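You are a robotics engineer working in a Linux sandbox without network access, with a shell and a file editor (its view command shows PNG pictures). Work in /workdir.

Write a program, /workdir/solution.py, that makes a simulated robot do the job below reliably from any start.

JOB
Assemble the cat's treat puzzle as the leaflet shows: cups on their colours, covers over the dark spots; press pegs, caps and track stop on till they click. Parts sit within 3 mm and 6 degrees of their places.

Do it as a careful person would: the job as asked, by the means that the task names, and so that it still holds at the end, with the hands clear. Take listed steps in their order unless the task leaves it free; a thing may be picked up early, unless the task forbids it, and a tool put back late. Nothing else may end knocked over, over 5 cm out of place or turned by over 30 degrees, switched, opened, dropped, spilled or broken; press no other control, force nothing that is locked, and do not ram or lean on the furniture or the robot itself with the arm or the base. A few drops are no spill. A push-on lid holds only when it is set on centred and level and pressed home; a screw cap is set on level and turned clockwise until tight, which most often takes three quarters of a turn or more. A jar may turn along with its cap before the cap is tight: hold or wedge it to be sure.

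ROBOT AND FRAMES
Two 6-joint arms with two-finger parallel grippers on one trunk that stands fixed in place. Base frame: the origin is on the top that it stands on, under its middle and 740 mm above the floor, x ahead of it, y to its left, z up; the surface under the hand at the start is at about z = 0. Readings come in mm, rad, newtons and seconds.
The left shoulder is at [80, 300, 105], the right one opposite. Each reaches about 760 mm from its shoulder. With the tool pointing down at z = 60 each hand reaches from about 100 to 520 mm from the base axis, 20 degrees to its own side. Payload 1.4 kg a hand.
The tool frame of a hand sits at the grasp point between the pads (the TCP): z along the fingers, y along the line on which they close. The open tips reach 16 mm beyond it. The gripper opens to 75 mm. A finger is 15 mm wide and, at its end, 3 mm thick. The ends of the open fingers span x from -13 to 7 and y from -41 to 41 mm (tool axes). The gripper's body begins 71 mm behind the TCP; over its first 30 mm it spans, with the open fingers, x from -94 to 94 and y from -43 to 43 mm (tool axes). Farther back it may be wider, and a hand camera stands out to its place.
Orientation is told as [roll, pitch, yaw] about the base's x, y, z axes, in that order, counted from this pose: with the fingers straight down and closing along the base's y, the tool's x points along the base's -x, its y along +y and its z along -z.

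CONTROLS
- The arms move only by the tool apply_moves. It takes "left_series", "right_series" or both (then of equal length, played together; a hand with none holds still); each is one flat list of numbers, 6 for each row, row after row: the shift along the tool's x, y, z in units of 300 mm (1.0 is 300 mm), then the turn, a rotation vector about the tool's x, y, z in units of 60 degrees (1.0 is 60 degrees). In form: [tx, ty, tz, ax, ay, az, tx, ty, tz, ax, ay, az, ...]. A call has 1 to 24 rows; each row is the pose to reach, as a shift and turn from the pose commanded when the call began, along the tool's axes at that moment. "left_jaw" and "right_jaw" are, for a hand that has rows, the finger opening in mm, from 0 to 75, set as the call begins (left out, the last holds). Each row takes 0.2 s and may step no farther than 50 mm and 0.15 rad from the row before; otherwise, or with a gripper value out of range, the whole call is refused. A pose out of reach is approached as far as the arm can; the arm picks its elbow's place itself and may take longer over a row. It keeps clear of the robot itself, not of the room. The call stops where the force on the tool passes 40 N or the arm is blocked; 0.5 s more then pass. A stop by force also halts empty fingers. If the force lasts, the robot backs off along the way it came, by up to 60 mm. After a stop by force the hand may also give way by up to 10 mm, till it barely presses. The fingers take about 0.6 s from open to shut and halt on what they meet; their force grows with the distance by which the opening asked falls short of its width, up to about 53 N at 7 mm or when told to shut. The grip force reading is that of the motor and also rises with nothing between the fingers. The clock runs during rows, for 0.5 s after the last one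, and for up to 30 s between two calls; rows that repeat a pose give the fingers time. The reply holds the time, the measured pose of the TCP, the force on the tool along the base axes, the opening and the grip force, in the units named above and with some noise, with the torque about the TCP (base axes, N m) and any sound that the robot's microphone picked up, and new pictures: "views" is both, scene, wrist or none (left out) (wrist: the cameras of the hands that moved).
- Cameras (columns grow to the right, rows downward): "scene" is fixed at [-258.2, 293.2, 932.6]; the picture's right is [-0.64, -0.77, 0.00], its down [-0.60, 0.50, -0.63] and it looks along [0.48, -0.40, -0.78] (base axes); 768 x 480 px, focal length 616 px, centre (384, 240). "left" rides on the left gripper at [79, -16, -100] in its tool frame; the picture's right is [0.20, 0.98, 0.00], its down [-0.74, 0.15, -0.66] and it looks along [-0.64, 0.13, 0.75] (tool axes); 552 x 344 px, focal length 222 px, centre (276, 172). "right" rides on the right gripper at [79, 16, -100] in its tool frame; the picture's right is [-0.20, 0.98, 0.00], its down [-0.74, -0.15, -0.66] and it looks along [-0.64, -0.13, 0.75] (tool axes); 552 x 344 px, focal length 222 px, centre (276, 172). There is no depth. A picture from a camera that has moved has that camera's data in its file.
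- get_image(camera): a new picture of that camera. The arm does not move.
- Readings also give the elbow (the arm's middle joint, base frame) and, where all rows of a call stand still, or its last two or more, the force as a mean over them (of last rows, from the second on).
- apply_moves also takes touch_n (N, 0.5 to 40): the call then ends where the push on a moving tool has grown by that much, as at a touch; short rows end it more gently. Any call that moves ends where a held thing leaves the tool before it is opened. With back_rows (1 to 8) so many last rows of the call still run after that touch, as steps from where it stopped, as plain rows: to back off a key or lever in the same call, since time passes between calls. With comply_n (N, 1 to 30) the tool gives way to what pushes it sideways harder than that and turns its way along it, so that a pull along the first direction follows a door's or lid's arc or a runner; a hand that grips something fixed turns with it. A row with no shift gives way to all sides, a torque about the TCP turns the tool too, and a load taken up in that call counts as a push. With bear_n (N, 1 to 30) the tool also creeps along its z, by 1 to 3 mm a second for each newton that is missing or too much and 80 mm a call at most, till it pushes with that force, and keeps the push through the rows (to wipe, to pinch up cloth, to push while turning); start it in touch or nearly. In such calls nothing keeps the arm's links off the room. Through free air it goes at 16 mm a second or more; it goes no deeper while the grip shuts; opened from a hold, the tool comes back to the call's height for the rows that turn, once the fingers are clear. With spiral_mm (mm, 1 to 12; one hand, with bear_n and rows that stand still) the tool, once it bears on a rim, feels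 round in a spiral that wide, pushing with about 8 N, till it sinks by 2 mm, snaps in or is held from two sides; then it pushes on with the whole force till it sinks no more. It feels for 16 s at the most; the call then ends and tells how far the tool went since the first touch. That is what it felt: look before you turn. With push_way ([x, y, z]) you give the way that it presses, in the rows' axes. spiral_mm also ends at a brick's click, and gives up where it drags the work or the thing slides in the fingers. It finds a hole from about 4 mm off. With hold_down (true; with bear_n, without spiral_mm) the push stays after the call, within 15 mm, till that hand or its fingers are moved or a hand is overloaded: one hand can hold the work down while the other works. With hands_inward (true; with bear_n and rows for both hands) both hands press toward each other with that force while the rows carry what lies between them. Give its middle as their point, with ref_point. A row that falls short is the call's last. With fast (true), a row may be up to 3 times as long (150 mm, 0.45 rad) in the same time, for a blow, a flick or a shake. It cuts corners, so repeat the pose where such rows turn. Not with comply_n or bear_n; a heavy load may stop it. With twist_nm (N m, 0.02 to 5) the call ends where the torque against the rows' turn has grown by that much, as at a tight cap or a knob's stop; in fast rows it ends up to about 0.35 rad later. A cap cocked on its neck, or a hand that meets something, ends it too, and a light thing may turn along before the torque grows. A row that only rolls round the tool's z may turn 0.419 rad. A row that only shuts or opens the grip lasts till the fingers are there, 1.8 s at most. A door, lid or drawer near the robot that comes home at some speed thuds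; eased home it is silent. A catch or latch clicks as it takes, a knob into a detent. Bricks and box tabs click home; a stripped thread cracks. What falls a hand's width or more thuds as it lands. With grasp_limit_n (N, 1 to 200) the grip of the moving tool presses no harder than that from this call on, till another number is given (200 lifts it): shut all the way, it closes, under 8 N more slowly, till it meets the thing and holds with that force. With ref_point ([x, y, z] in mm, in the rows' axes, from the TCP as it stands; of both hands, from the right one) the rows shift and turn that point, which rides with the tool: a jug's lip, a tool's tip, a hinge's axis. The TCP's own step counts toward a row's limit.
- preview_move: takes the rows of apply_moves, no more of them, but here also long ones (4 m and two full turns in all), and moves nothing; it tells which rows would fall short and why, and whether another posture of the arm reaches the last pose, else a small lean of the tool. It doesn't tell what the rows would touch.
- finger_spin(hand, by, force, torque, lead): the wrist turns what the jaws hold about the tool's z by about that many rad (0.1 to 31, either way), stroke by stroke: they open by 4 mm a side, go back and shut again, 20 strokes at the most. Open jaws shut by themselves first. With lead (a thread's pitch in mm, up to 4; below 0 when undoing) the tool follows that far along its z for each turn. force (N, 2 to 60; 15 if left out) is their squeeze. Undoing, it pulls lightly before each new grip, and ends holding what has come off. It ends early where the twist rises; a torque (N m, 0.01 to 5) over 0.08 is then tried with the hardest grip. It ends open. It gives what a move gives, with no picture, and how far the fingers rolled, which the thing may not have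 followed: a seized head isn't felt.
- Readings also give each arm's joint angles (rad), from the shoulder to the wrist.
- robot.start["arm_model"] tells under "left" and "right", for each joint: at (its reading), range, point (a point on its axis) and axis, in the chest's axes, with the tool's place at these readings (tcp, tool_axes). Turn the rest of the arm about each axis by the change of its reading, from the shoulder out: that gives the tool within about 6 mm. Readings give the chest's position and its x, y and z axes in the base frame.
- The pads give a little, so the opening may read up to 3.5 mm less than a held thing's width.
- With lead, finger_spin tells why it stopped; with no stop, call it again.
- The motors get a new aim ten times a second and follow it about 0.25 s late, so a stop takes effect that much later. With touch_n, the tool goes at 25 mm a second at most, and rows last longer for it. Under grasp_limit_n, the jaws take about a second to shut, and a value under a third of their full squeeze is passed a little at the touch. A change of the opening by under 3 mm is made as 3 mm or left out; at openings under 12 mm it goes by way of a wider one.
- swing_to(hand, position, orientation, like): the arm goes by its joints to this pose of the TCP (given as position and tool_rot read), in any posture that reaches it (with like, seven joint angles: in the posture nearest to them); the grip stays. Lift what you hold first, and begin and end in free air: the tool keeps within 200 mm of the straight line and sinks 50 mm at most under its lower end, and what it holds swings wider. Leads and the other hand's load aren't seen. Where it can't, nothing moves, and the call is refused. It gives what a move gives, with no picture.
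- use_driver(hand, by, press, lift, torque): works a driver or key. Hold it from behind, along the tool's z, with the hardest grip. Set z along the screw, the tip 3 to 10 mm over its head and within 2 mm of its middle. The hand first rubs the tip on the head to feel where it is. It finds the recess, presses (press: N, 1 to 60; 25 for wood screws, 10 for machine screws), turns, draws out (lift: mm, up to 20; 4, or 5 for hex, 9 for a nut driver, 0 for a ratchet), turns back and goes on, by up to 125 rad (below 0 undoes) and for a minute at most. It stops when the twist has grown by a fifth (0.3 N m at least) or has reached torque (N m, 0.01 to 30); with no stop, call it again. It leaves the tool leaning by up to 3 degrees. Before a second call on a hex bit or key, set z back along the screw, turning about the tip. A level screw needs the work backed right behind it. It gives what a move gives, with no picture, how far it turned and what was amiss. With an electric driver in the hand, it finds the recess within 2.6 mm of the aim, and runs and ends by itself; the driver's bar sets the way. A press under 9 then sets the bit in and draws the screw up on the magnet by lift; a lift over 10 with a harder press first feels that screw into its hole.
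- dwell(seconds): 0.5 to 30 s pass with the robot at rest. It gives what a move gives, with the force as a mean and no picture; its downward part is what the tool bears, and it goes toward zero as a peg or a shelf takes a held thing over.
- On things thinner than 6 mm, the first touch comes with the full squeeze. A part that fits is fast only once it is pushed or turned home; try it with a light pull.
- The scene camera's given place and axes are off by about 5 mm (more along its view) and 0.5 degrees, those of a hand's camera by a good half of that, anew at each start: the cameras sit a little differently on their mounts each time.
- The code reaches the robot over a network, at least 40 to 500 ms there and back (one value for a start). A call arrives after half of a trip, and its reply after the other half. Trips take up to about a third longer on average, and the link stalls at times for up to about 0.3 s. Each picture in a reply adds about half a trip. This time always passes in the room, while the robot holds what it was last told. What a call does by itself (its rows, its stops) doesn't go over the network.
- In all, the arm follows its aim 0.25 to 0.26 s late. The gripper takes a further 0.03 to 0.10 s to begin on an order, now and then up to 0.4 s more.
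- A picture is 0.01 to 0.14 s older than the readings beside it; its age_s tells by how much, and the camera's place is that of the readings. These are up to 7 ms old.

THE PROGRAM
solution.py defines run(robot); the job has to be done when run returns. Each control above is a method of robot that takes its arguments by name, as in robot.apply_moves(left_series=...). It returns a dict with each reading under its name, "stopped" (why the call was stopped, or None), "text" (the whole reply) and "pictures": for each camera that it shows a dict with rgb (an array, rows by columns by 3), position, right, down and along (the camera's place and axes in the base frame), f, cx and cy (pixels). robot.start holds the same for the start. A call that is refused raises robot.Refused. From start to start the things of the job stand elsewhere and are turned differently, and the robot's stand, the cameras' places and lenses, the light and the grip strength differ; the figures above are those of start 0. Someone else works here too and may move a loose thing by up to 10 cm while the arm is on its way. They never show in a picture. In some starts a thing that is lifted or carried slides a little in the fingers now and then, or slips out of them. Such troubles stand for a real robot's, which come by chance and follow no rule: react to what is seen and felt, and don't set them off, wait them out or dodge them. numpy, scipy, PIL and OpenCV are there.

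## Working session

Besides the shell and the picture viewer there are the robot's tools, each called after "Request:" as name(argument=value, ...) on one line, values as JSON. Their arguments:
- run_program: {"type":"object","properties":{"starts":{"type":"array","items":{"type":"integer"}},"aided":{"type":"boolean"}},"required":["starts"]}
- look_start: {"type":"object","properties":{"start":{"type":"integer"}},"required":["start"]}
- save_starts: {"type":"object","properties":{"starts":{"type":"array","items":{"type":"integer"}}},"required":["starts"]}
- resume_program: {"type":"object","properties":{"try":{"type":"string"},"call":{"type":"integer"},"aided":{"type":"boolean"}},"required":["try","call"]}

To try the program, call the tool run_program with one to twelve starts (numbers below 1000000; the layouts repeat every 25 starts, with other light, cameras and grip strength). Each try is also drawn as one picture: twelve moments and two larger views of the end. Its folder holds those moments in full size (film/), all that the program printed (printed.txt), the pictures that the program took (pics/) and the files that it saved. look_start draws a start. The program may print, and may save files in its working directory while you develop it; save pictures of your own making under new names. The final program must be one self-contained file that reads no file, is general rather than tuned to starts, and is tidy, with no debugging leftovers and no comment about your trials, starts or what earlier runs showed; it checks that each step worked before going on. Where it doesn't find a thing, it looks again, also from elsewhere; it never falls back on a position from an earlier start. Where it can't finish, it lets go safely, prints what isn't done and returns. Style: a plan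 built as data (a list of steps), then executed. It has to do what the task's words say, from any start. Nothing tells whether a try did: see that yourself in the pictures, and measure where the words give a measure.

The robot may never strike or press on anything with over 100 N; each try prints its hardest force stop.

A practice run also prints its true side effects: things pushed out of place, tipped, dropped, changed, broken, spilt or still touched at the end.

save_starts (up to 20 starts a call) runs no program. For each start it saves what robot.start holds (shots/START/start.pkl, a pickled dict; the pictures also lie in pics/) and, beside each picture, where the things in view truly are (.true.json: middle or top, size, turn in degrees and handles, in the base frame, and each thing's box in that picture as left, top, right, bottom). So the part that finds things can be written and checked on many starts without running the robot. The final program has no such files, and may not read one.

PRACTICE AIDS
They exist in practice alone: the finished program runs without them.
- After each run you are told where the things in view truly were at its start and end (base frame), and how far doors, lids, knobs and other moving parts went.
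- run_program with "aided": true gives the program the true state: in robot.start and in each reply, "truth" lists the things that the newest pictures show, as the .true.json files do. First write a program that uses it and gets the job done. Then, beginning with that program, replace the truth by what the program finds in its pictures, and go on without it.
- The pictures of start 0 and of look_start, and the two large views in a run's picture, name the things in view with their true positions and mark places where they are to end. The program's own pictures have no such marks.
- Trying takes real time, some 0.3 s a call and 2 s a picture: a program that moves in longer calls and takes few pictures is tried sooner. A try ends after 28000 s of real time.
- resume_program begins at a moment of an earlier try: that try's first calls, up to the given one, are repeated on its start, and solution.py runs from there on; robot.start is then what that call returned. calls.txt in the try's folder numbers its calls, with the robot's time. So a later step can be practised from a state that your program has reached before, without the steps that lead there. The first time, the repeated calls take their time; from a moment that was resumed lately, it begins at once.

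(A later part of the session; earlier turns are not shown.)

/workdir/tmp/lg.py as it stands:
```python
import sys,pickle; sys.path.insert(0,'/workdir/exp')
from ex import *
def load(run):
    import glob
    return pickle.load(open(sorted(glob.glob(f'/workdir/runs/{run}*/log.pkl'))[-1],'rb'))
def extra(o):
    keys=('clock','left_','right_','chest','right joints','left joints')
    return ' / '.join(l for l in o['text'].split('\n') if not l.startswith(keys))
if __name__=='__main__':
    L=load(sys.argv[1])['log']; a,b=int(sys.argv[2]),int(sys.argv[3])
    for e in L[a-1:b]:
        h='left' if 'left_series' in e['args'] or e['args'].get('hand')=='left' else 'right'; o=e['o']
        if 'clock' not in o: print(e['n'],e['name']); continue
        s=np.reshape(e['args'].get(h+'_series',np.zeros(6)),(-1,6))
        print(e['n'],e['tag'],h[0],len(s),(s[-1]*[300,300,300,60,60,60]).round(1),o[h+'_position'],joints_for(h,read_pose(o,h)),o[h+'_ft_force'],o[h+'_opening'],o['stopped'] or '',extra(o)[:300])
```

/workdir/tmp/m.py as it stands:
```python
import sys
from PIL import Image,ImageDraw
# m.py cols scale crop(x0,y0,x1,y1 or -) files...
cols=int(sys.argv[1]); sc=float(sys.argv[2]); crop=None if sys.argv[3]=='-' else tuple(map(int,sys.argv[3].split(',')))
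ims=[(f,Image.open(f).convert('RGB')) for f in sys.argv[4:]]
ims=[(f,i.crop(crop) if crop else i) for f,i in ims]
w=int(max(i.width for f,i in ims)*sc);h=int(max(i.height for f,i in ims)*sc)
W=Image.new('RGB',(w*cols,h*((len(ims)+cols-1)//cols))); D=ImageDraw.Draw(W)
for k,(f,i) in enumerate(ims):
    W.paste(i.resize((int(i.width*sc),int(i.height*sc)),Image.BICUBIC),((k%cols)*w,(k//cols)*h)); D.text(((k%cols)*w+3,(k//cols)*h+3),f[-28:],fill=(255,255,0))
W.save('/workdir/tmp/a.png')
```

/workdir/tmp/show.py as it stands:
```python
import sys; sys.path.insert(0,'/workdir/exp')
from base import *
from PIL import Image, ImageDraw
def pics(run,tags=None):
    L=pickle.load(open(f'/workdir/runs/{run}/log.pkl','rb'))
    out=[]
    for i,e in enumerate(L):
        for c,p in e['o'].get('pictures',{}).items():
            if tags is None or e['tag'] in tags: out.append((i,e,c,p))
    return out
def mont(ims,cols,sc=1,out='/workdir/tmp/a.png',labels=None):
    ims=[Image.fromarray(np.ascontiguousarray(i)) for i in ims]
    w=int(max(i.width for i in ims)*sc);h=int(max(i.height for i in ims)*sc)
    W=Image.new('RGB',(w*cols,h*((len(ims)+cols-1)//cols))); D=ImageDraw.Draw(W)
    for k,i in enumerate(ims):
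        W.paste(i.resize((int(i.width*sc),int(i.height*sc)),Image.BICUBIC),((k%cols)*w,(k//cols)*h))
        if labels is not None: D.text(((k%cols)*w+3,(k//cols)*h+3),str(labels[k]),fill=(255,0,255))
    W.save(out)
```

View /workdir/tmp/a.png

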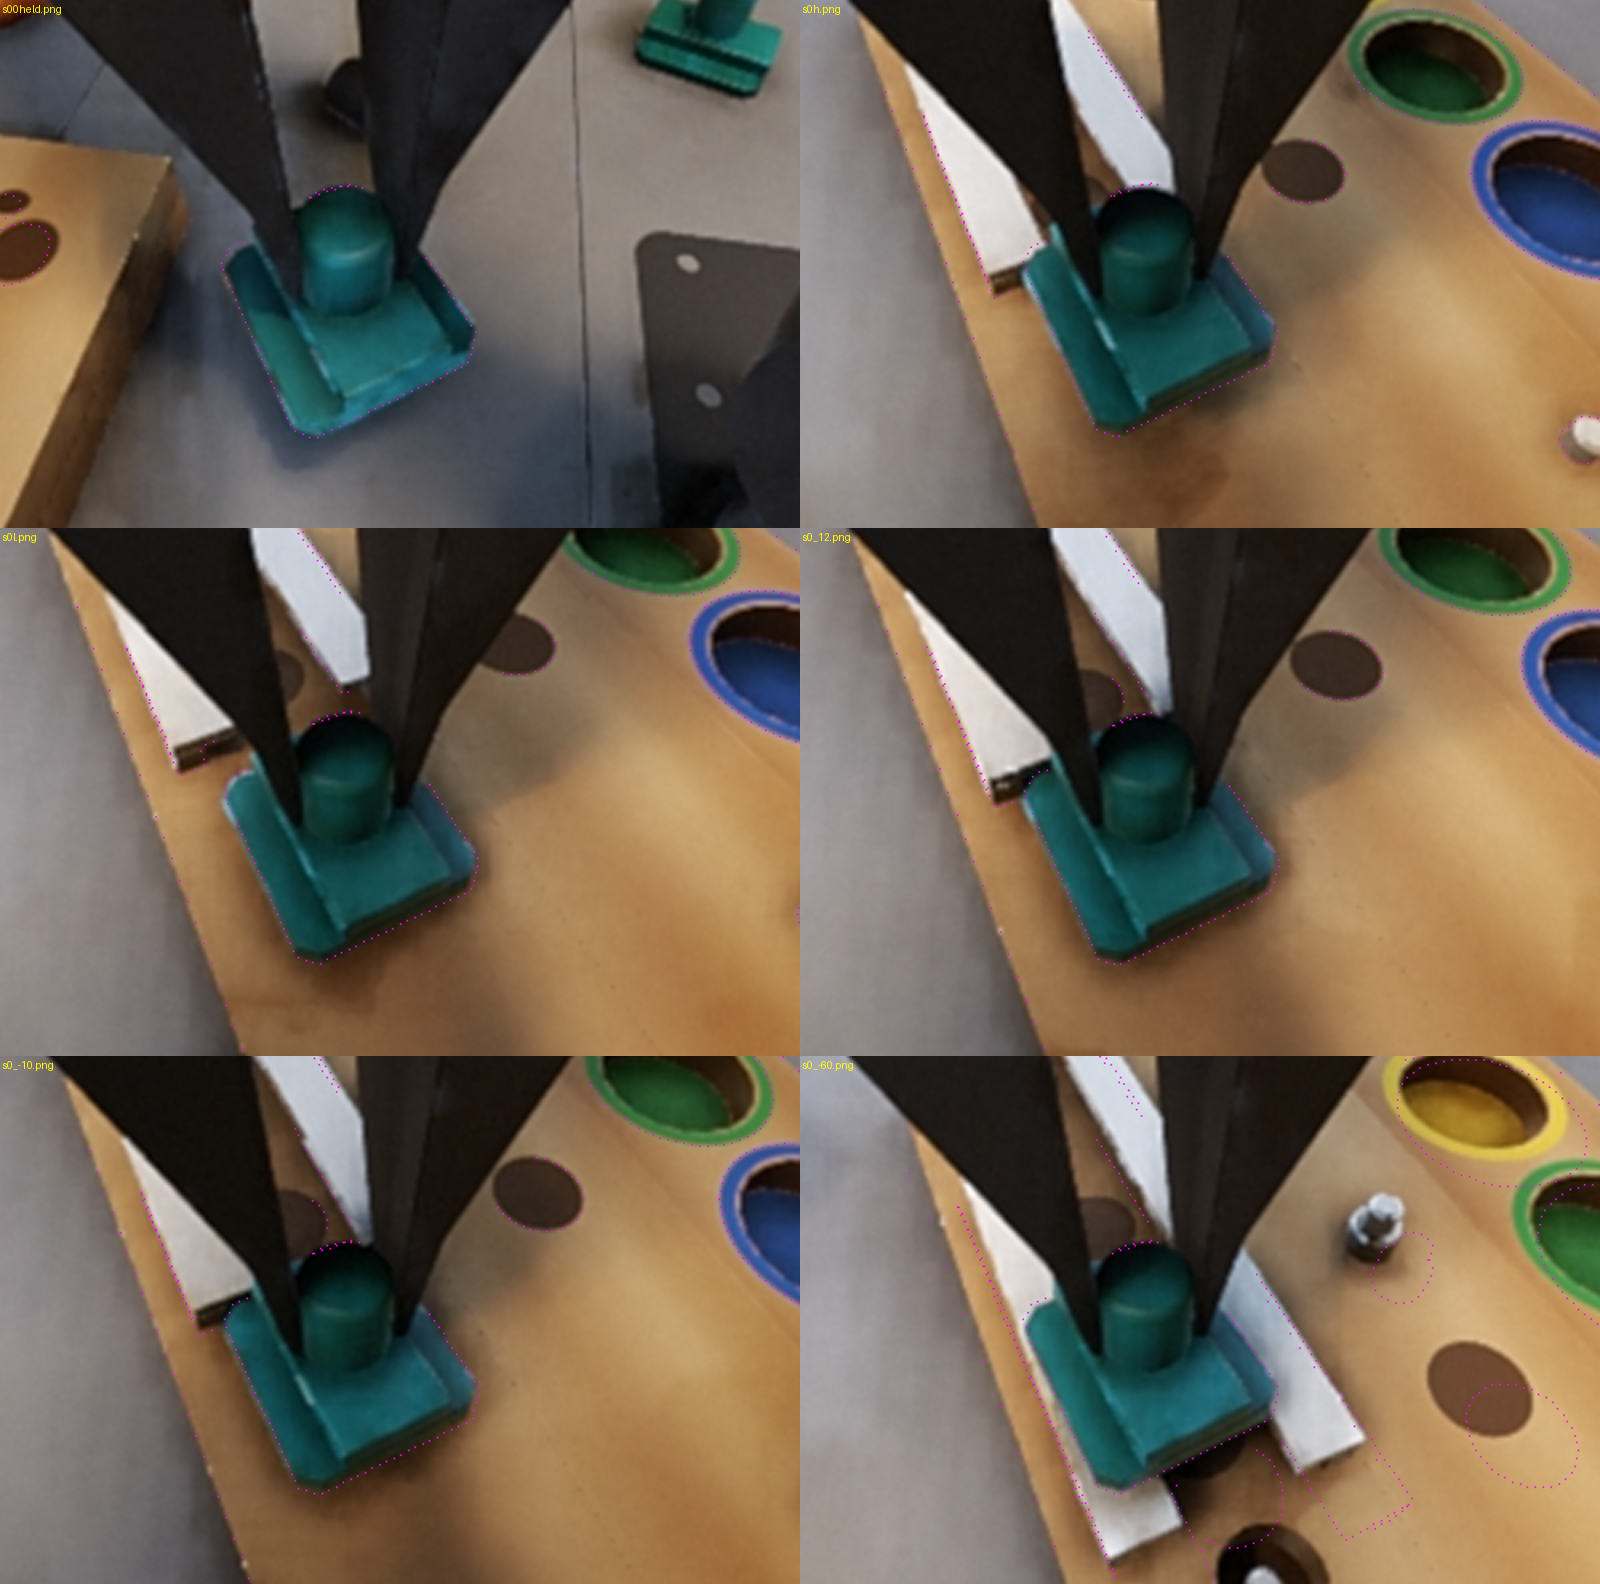

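```bash
cd /workdir/runs/012_start25; python3 /workdir/tmp/m.py 2 0.9 - p00pre.png p00held.png p00put.png s10held.png; python3 /workdir/tmp/lg.py 012 7 24
```

```text
7  r 2 [ 0.3  1.9  0.3 -0.   0.2  2.6] [297.3, -280.6, 127.7] [-0.47 -0.2   2.18  1.19  0.55  1.44] [0.0, 0.0, 0.9] 74.9  
8  r 24 [  12.8    4.5   25.7   36.2    8.4 -171. ] [309.5, -257.4, 111.3] [ 0.2   0.02  1.84  1.27  0.17 -0.94] [-2.5, 0.0, -1.0] 74.9  
9  r 11 [-80.4 -23.4   7.5   0.6   9.  -68.7] [365.6, -193.8, 117.2] [ 0.45  0.11  1.74  1.27  0.02 -1.89] [-1.1, -0.3, -0.8] 74.9  
10  r 24 [ 31.1 223.7 -17.2  14.4   1.2 174.3] [229.9, -373.3, 126.2] [-0.43 -0.31  2.06  1.24 -0.04  0.25] [0.0, 0.0, -0.7] 33.4  
11  r 6 [ 65.  -19.9  46.2   3.6   5.5  30.7] [172.0, -351.8, 71.5] [-0.59 -0.49  2.39  1.19 -0.04  0.63] [1.7, 0.1, 0.9] 33.4  
12  r 4 [10.3 -6.4 40.7 -0.1  1.5 -3.9] [164.4, -349.0, 30.7] [-0.6  -0.47  2.55  1.03 -0.03  0.57] [-0.2, 1.0, 1.0] 33.4  
13  r 3 [ 0. -0. -0.  0.  0.  0.] [164.2, -349.0, 30.2] [-0.6  -0.47  2.56  1.03 -0.03  0.56] [0.6, -0.6, 2.4] 16.7  
14  r 5 [ -2.5   1.9 -44.4  -0.1  -1.3   0.4] [165.0, -346.9, 70.0] [-0.59 -0.51  2.41  1.21 -0.03  0.59] [-0.6, -0.5, -1.0] 16.7  
15  r 22 [  80.1  138.   -13.     0.2   -1.7 -145.1] [261.9, -218.3, 83.8] [ 0.57 -0.1   2.09  1.14 -0.06 -0.77] [1.1, 0.3, 2.0] 16.7  
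16  r 3 [ 2.5  0.3 18.7 -0.1  0.1  2.3] [262.3, -221.3, 65.5] [ 0.56 -0.08  2.15  1.06 -0.06 -0.77] [1.6, 0.5, 1.0] 16.7  
17  r 2 [-6.2 -2.  -3.3  0.6 -0.6 -0.7] [262.7, -219.4, 64.8] [ 0.56 -0.08  2.15  1.06 -0.06 -0.77] [-0.6, -1.5, 0.1] 16.7  
18  r 2 [ 3.9  3.7 -0.   0.  -0.1  0. ] [261.1, -220.4, 64.4] [ 0.56 -0.08  2.16  1.06 -0.06 -0.76] [2.1, 1.5, 0.0] 16.7  
19  r 1 [ 0.  0.  0.  0.  0. -0.] [261.1, -220.4, 64.4] [ 0.56 -0.08  2.16  1.06 -0.06 -0.76] [1.6, 1.3, 0.1] 16.7  
20  r 2 [-4.5 -3.3 -4.4  0.8 -0.8 -0.2] [261.2, -219.2, 65.1] [ 0.57 -0.09  2.16  1.06 -0.06 -0.76] [0.6, 0.0, -0.1] 16.7  
21  r 2 [-0.3 -0.3 -0.4  0.  -0.   0. ] [261.6, -218.8, 65.5] [ 0.57 -0.09  2.15  1.06 -0.06 -0.76] [-0.7, 0.1, -0.9] 16.7  
22  r 3 [-5.8  2.   5.5 -1.   0.1  0.2] [262.0, -213.9, 63.3] [ 0.58 -0.08  2.15  1.05 -0.06 -0.75] [-1.4, -3.0, -1.8] 16.7  
23  r 4 [-7.5  5.4 -0.8 -0.7  0.5 -0.1] [260.2, -208.6, 63.1] [ 0.61 -0.05  2.13  1.06 -0.07 -0.72] [-0.9, -2.8, -0.9] 16.7  
24  r 7 [-27.    5.6  -0.6   0.2  -1.3  -0. ] [259.7, -203.9, 65.9] [ 0.67  0.01  2.09  1.11 -0.13 -0.66] [0.5, -8.7, -1.4] 16.7  
```

View /workdir/tmp/a.png

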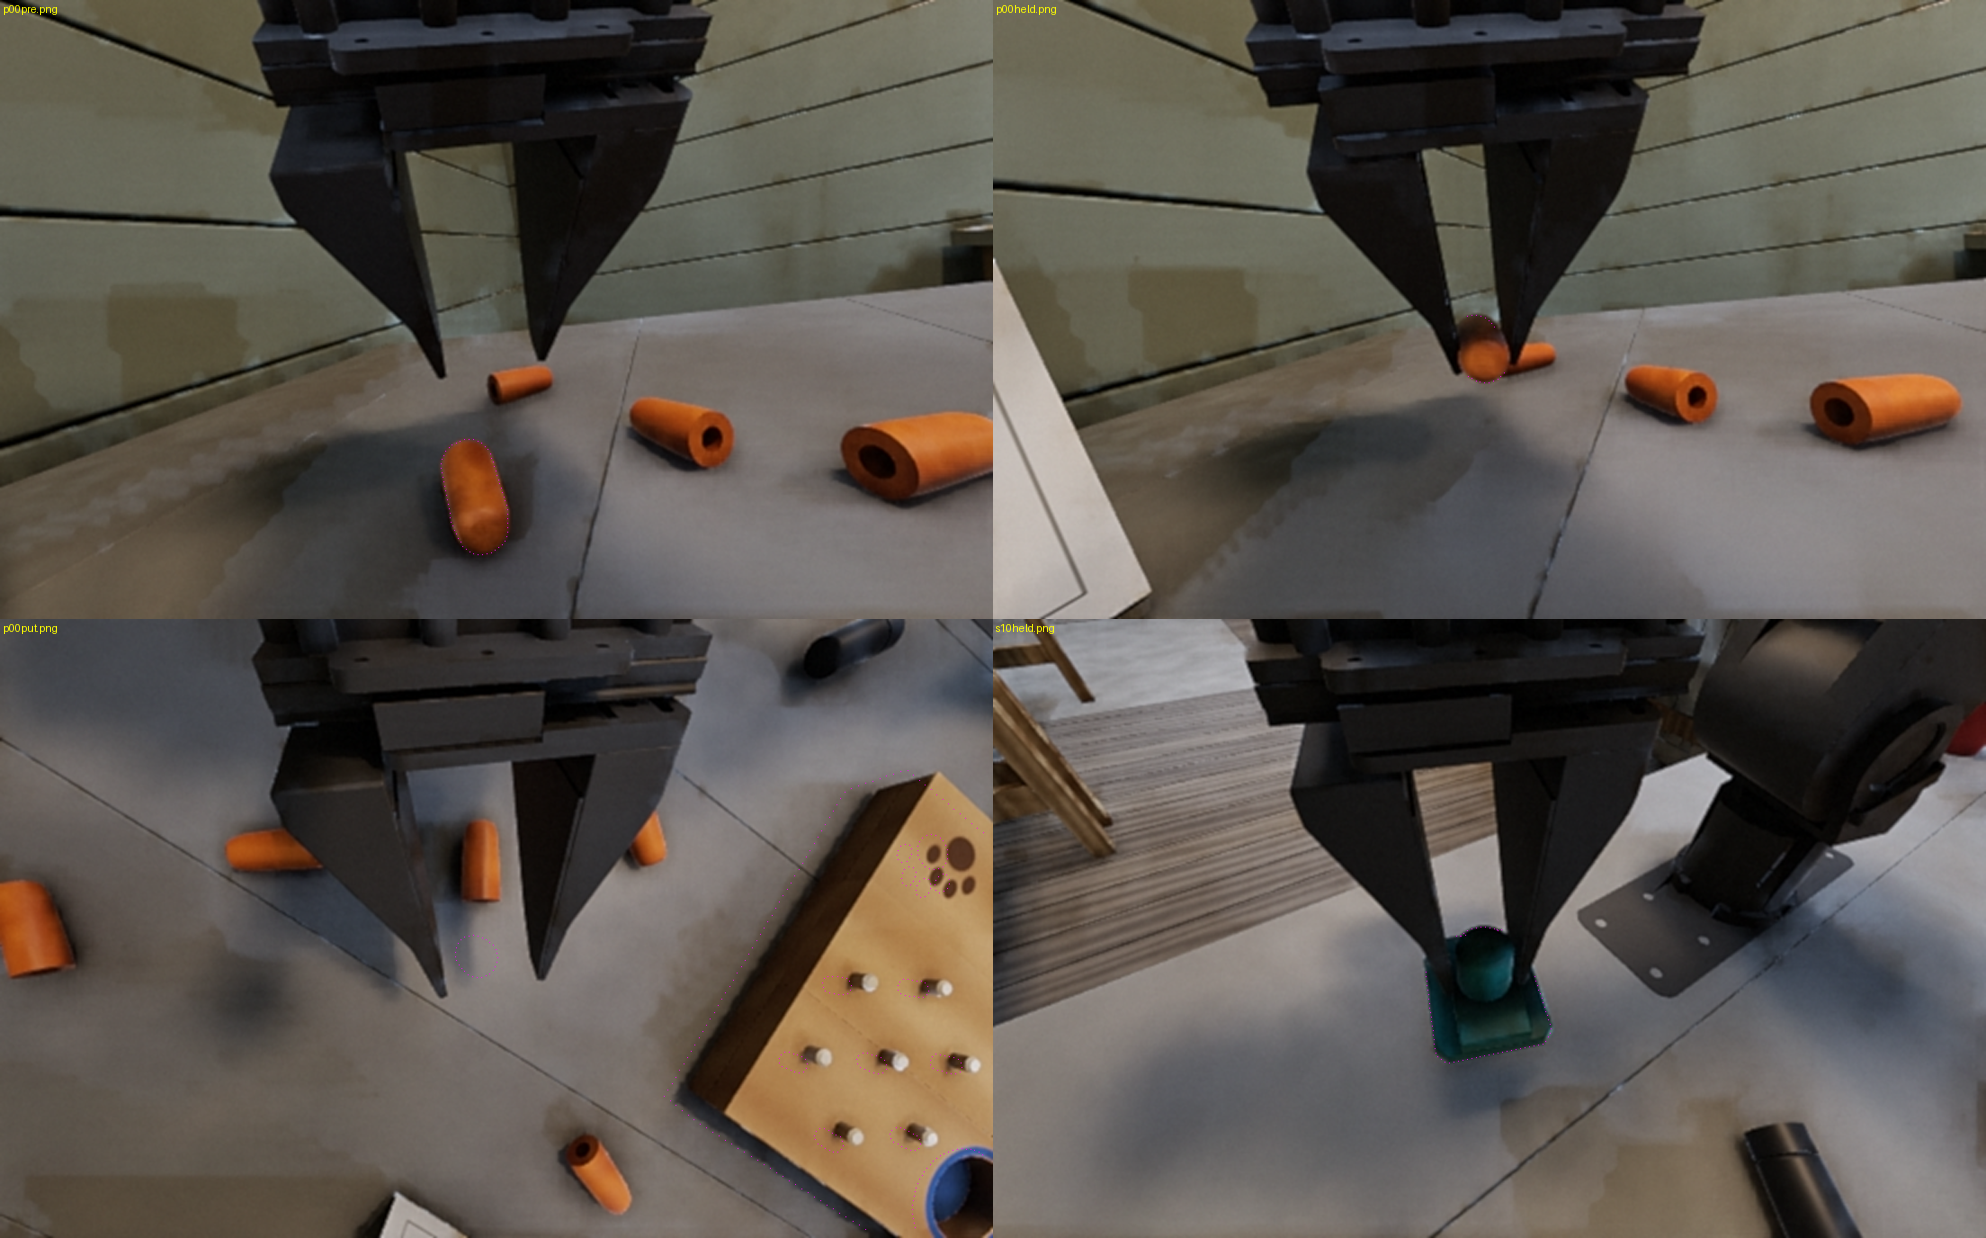

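```bash
cd /workdir/runs/012_start25; python3 /workdir/tmp/lg.py 012 48 62; cd /workdir/tmp; python3 - <<'EOF'
from lg import *
from show import mont
L=load('012')['log']
mont([e['o']['pictures']['right']['rgb'][::-1,::-1] for e in L[52:60] if e['o'].get('pictures')],2,1.6)
for e in L[48:62]:
    for t in e['o'].get('truth') or []:
        if 'peg' in t['name'] and np.hypot(t['centre'][0]-450,t['centre'][1]+520)<75: print(e['n'],t)
EOF
```

```text
48  r 5 [  0.2  -1.7 -44.6   0.7  -0.8   0. ] [259.2, -108.8, 101.2] [ 0.89  0.12  1.8   1.21 -0.03 -0.71] [0.9, -0.6, -1.0] 36.5  
49  r 23 [ 473.9 -198.4   52.7   61.6  -12.3  139.9] [473.1, -572.4, 68.3] [-0.49  0.4   1.75  0.23 -0.4   0.41] [0.0, 0.1, 0.5] 31.2  
50  r 4 [43.7 15.5 11.5 -1.7 -0.2 -3.6] [475.1, -551.3, 28.7] [-0.44  0.43  1.88  0.07 -0.41  0.39] [0.4, 0.1, 2.2] 31.2  
51  r 2 [ 2.2  0.8  0.8 -0.   0.2 -0.2] [474.8, -550.7, 27.0] [-0.44  0.43  1.89  0.06 -0.41  0.39] [-0.2, 0.5, 3.3] 31.2  
52  r 3 [ 0. -0.  0.  0. -0.  0.] [473.5, -551.1, 26.6] [-0.44  0.43  1.89  0.07 -0.42  0.39] [-2.4, -0.3, 1.8] 16.0  
53  r 5 [-41.5  -1.5 -31.3  -0.6  -0.7   2. ] [473.3, -551.5, 59.9] [-0.44  0.38  1.8   0.22 -0.41  0.4 ] [-0.4, 0.9, -2.3] 16.0  
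54  r 20 [ 60.6 -39.  -39.7   4.3  70.5  86.1] [406.0, -513.8, 55.8] [-0.9   0.54  1.68  0.92  0.69  1.45] [0.1, -1.1, 1.3] 16.0  
55  r 4 [-18.   -2.1  19.6   0.4  -0.5   0.6] [406.8, -516.2, 34.5] [-0.91  0.58  1.71  0.85  0.69  1.46] [0.0, 0.4, 3.9] 16.0  
56  r 2 [-0.  -3.4  6.3  1.1  0.1  0.2] [408.3, -515.0, 34.5] [-0.9   0.58  1.71  0.84  0.69  1.46] [0.0, 0.7, 5.6] 16.0  
57  r 2 [-0.  0.  0.  0. -0.  0.] [407.9, -515.4, 34.3] [-0.9   0.58  1.71  0.85  0.69  1.46] [-1.5, 0.7, 5.3] 31.2  
58  r 5 [ 35.2   7.7 -43.1  -1.7  -0.2  -1.4] [406.9, -512.5, 67.4] [-0.9   0.54  1.64  0.98  0.69  1.47] [0.1, 0.5, -1.5] 30.8  
59  r 9 [ -0.7   0.   13.    1.5 -41.4   1.8] [416.1, -510.8, 73.1] [-0.63  0.48  1.43  1.2  -0.03  1.79] [-0.8, 0.2, 1.2] 30.8  
60  r 4 [-12.1   0.3  37.5  -0.3  -0.3  -0.9] [409.2, -517.9, 35.0] [-0.65  0.51  1.54  1.06 -0.04  1.75] [1.1, -0.5, 1.5] 30.8  
61  r 2 [ -0.3   3.3 -11.1  -1.9   0.3   0.1] [409.0, -518.4, 33.5] [-0.65  0.51  1.55  1.05 -0.04  1.75] [2.8, -0.8, 0.2] 30.8  
62  r 2 [ 1.   7.  -6.8 -1.4  0.3  0.1] [411.1, -520.1, 36.8] [-0.65  0.5   1.55  1.04 -0.04  1.75] [-0.1, 0.8, -2.0] 30.8  
49 {'name': 'orange peg', 'centre': [485.0, -554.0, 8.0], 'size': [18.0, 18.0, 37.0], 'yaw': 124.0, 'tilt': 94, 'foot_top_z': [-2.0, 19.0]}
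50 {'name': 'orange peg', 'centre': [485.0, -554.0, 8.0], 'size': [18.0, 18.0, 37.0], 'yaw': 124.0, 'tilt': 94, 'foot_top_z': [-2.0, 19.0]}
51 {'name': 'orange peg', 'centre': [485.0, -554.0, 8.0], 'size': [18.0, 18.0, 37.0], 'yaw': 124.0, 'tilt': 94, 'foot_top_z': [-2.0, 19.0]}
52 {'name': 'orange peg', 'centre': [480.0, -555.0, 8.0], 'size': [18.0, 18.0, 37.0], 'yaw': 98.0, 'tilt': 94, 'foot_top_z': [-2.0, 19.0]}
53 {'name': 'orange peg', 'centre': [481.0, -554.0, 40.0], 'size': [18.0, 18.0, 37.0], 'yaw': 95.0, 'tilt': 93, 'foot_top_z': [30.0, 51.0]}
54 {'name': 'orange peg', 'centre': [419.0, -505.0, 50.0], 'size': [18.0, 18.0, 37.0], 'yaw': -136.0, 'tilt': 7, 'foot_top_z': [30.0, 69.0]}
55 {'name': 'orange peg', 'centre': [420.0, -508.0, 29.0], 'size': [18.0, 18.0, 37.0], 'yaw': -136.0, 'tilt': 7, 'foot_top_z': [9.0, 49.0]}
56 {'name': 'orange peg', 'centre': [420.0, -508.0, 29.0], 'size': [18.0, 18.0, 37.0], 'yaw': -136.0, 'tilt': 7, 'foot_top_z': [9.0, 49.0]}
57 {'name': 'orange peg', 'centre': [380.0, -528.0, 8.0], 'size': [18.0, 18.0, 37.0], 'yaw': -49.0, 'tilt': 94, 'foot_top_z': [-5.0, 22.0]}
58 {'name': 'orange peg', 'centre': [380.0, -528.0, 8.0], 'size': [18.0, 18.0, 37.0], 'yaw': -49.0, 'tilt': 94, 'foot_top_z': [-5.0, 22.0]}
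59 {'name': 'orange peg', 'centre': [380.0, -528.0, 8.0], 'size': [18.0, 18.0, 37.0], 'yaw': -49.0, 'tilt': 94, 'foot_top_z': [-5.0, 22.0]}
60 {'name': 'orange peg', 'centre': [380.0, -528.0, 8.0], 'size': [18.0, 18.0, 37.0], 'yaw': -49.0, 'tilt': 94, 'foot_top_z': [-5.0, 22.0]}
61 {'name': 'orange peg', 'centre': [380.0, -528.0, 8.0], 'size': [18.0, 18.0, 37.0], 'yaw': -49.0, 'tilt': 94, 'foot_top_z': [-5.0, 22.0]}
62 {'name': 'orange peg', 'centre': [380.0, -528.0, 8.0], 'size': [18.0, 18.0, 37.0], 'yaw': -49.0, 'tilt': 94, 'foot_top_z': [-5.0, 22.0]}
```

View /workdir/tmp/a.png

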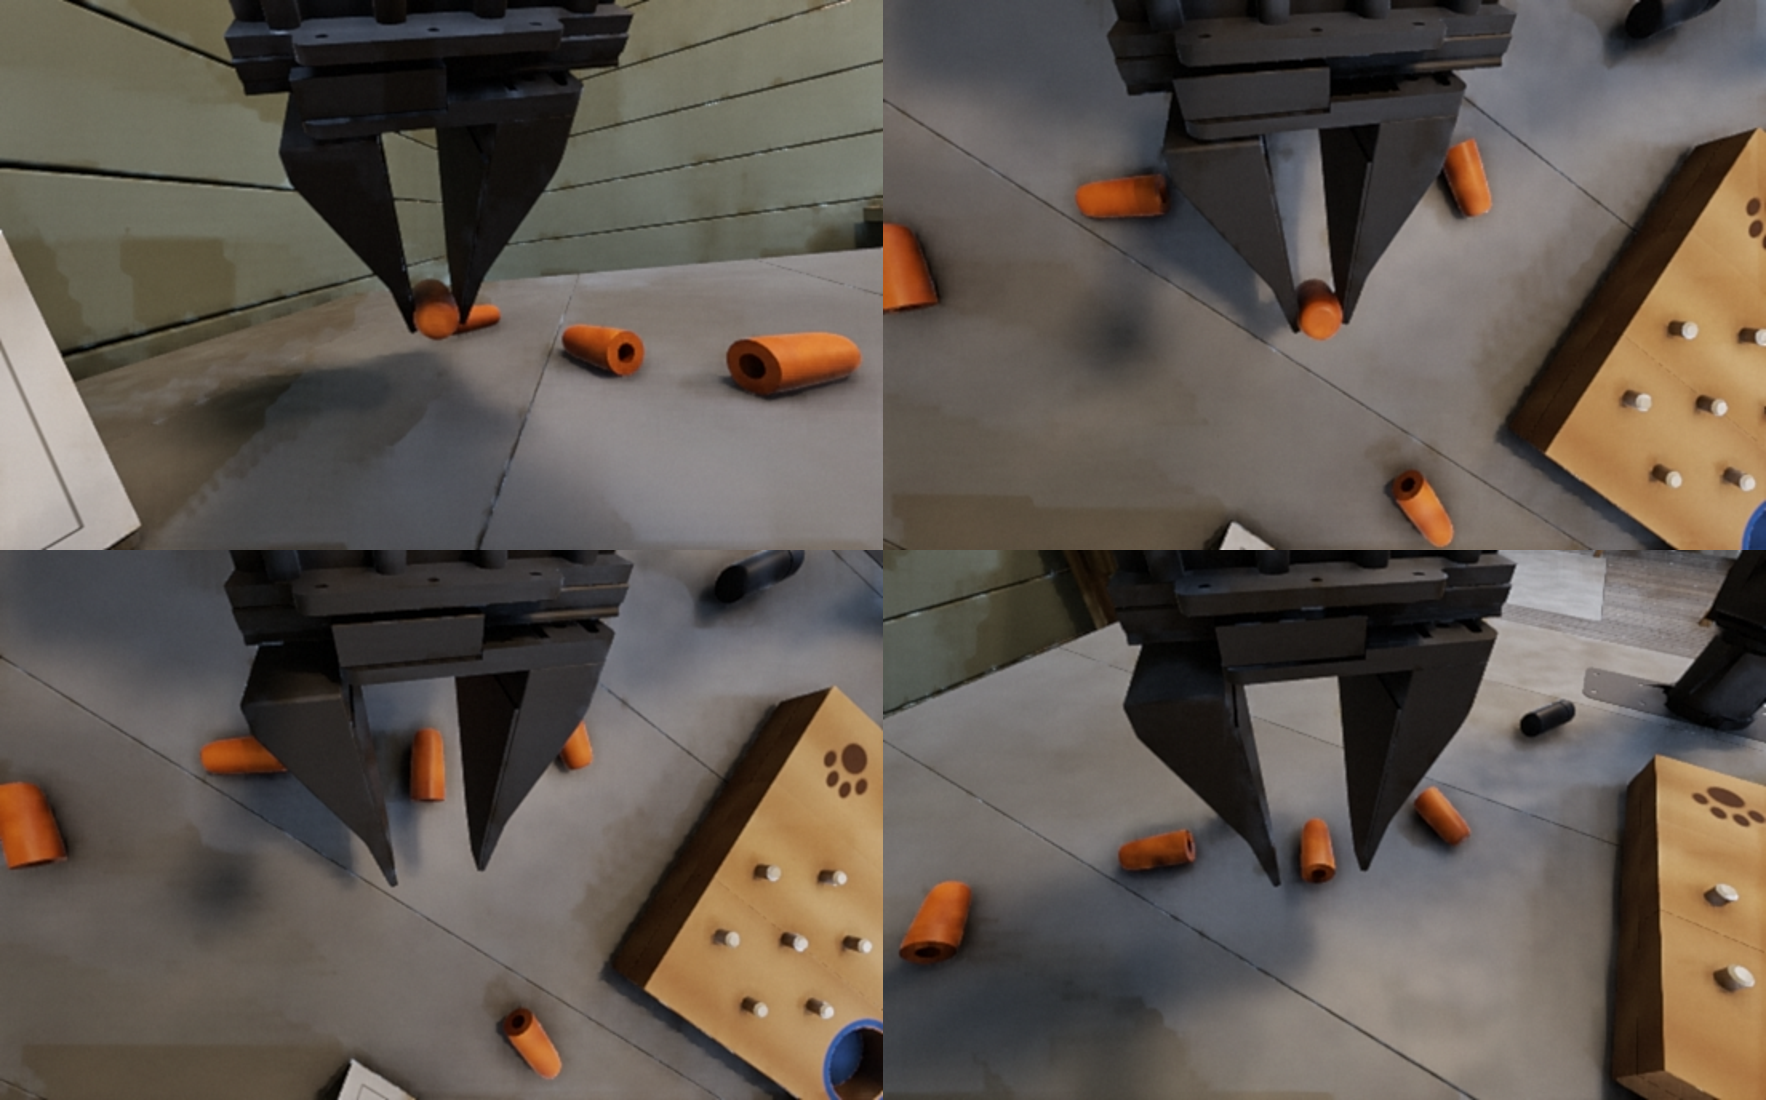

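```bash
cd /workdir/tmp; python3 - <<'EOF'
from lg import *
from show import mont
L=load('012')['log']
ims=[L[k-1]['o']['pictures']['right']['rgb'][::-1,::-1][150:275,215:345] for k in (14,15,19,23)]
mont([np.clip((i/255.)**.6*255,0,255).astype(np.uint8) for i in ims],4,3.8)
im=L[18]['o']['pictures']['right']['rgb'][::-1,::-1]
for y in range(236,252): print(y,im[y,290],hsv_of(im[y,290][None].astype(np.float32)/255)[0])
EOF
```

```text
236 [26 27 15] [65.    0.44  0.11]
237 [32 27 15] [42.35  0.53  0.13]
238 [43 31 17] [32.31  0.6   0.17]
239 [55 36 20] [27.43  0.64  0.22]
240 [57 34 17] [25.5   0.7   0.22]
241 [62 37 19] [25.12  0.69  0.24]
242 [63 38 19] [25.91  0.7   0.25]
243 [65 39 19] [26.09  0.71  0.25]
244 [71 44 23] [26.25  0.68  0.28]
245 [75 48 26] [26.94  0.65  0.29]
246 [81 53 30] [27.06  0.63  0.32]
247 [90 60 36] [26.67  0.6   0.35]
248 [98 67 42] [26.79  0.57  0.38]
249 [104  71  45] [26.44  0.57  0.41]
250 [108  73  46] [26.13  0.57  0.42]
251 [110  75  48] [26.13  0.56  0.43]
```

View /workdir/tmp/a.png

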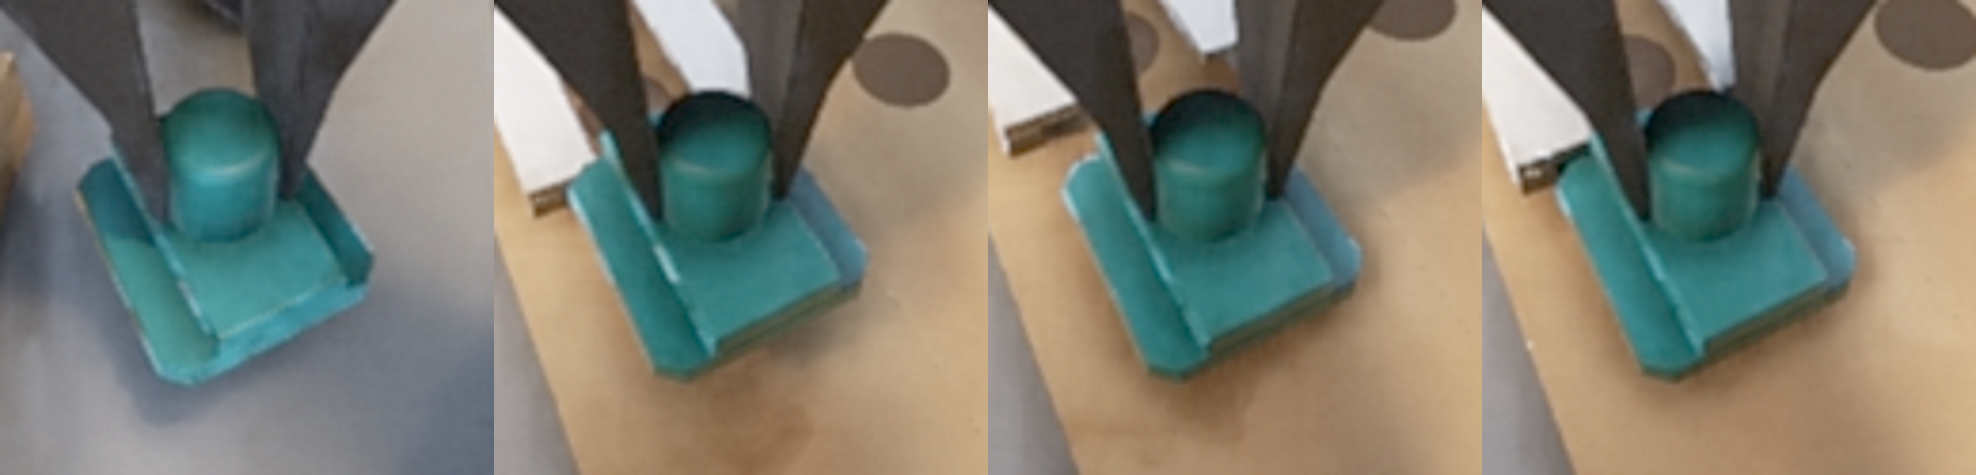

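```bash
cd /workdir; ls; wc -l src/*.py exp/*.py
```

```text
exp
pics
runs
shots
solution.py
src
start0
tmp
  230 src/arm.py
   66 src/find.py
   93 src/handle.py
  115 src/kin.py
   57 src/models.py
  121 src/plan.py
  115 src/room.py
  231 src/see.py
   99 src/world.py
   50 exp/base.py
   17 exp/dev.py
  109 exp/ex.py
 1303 total
```

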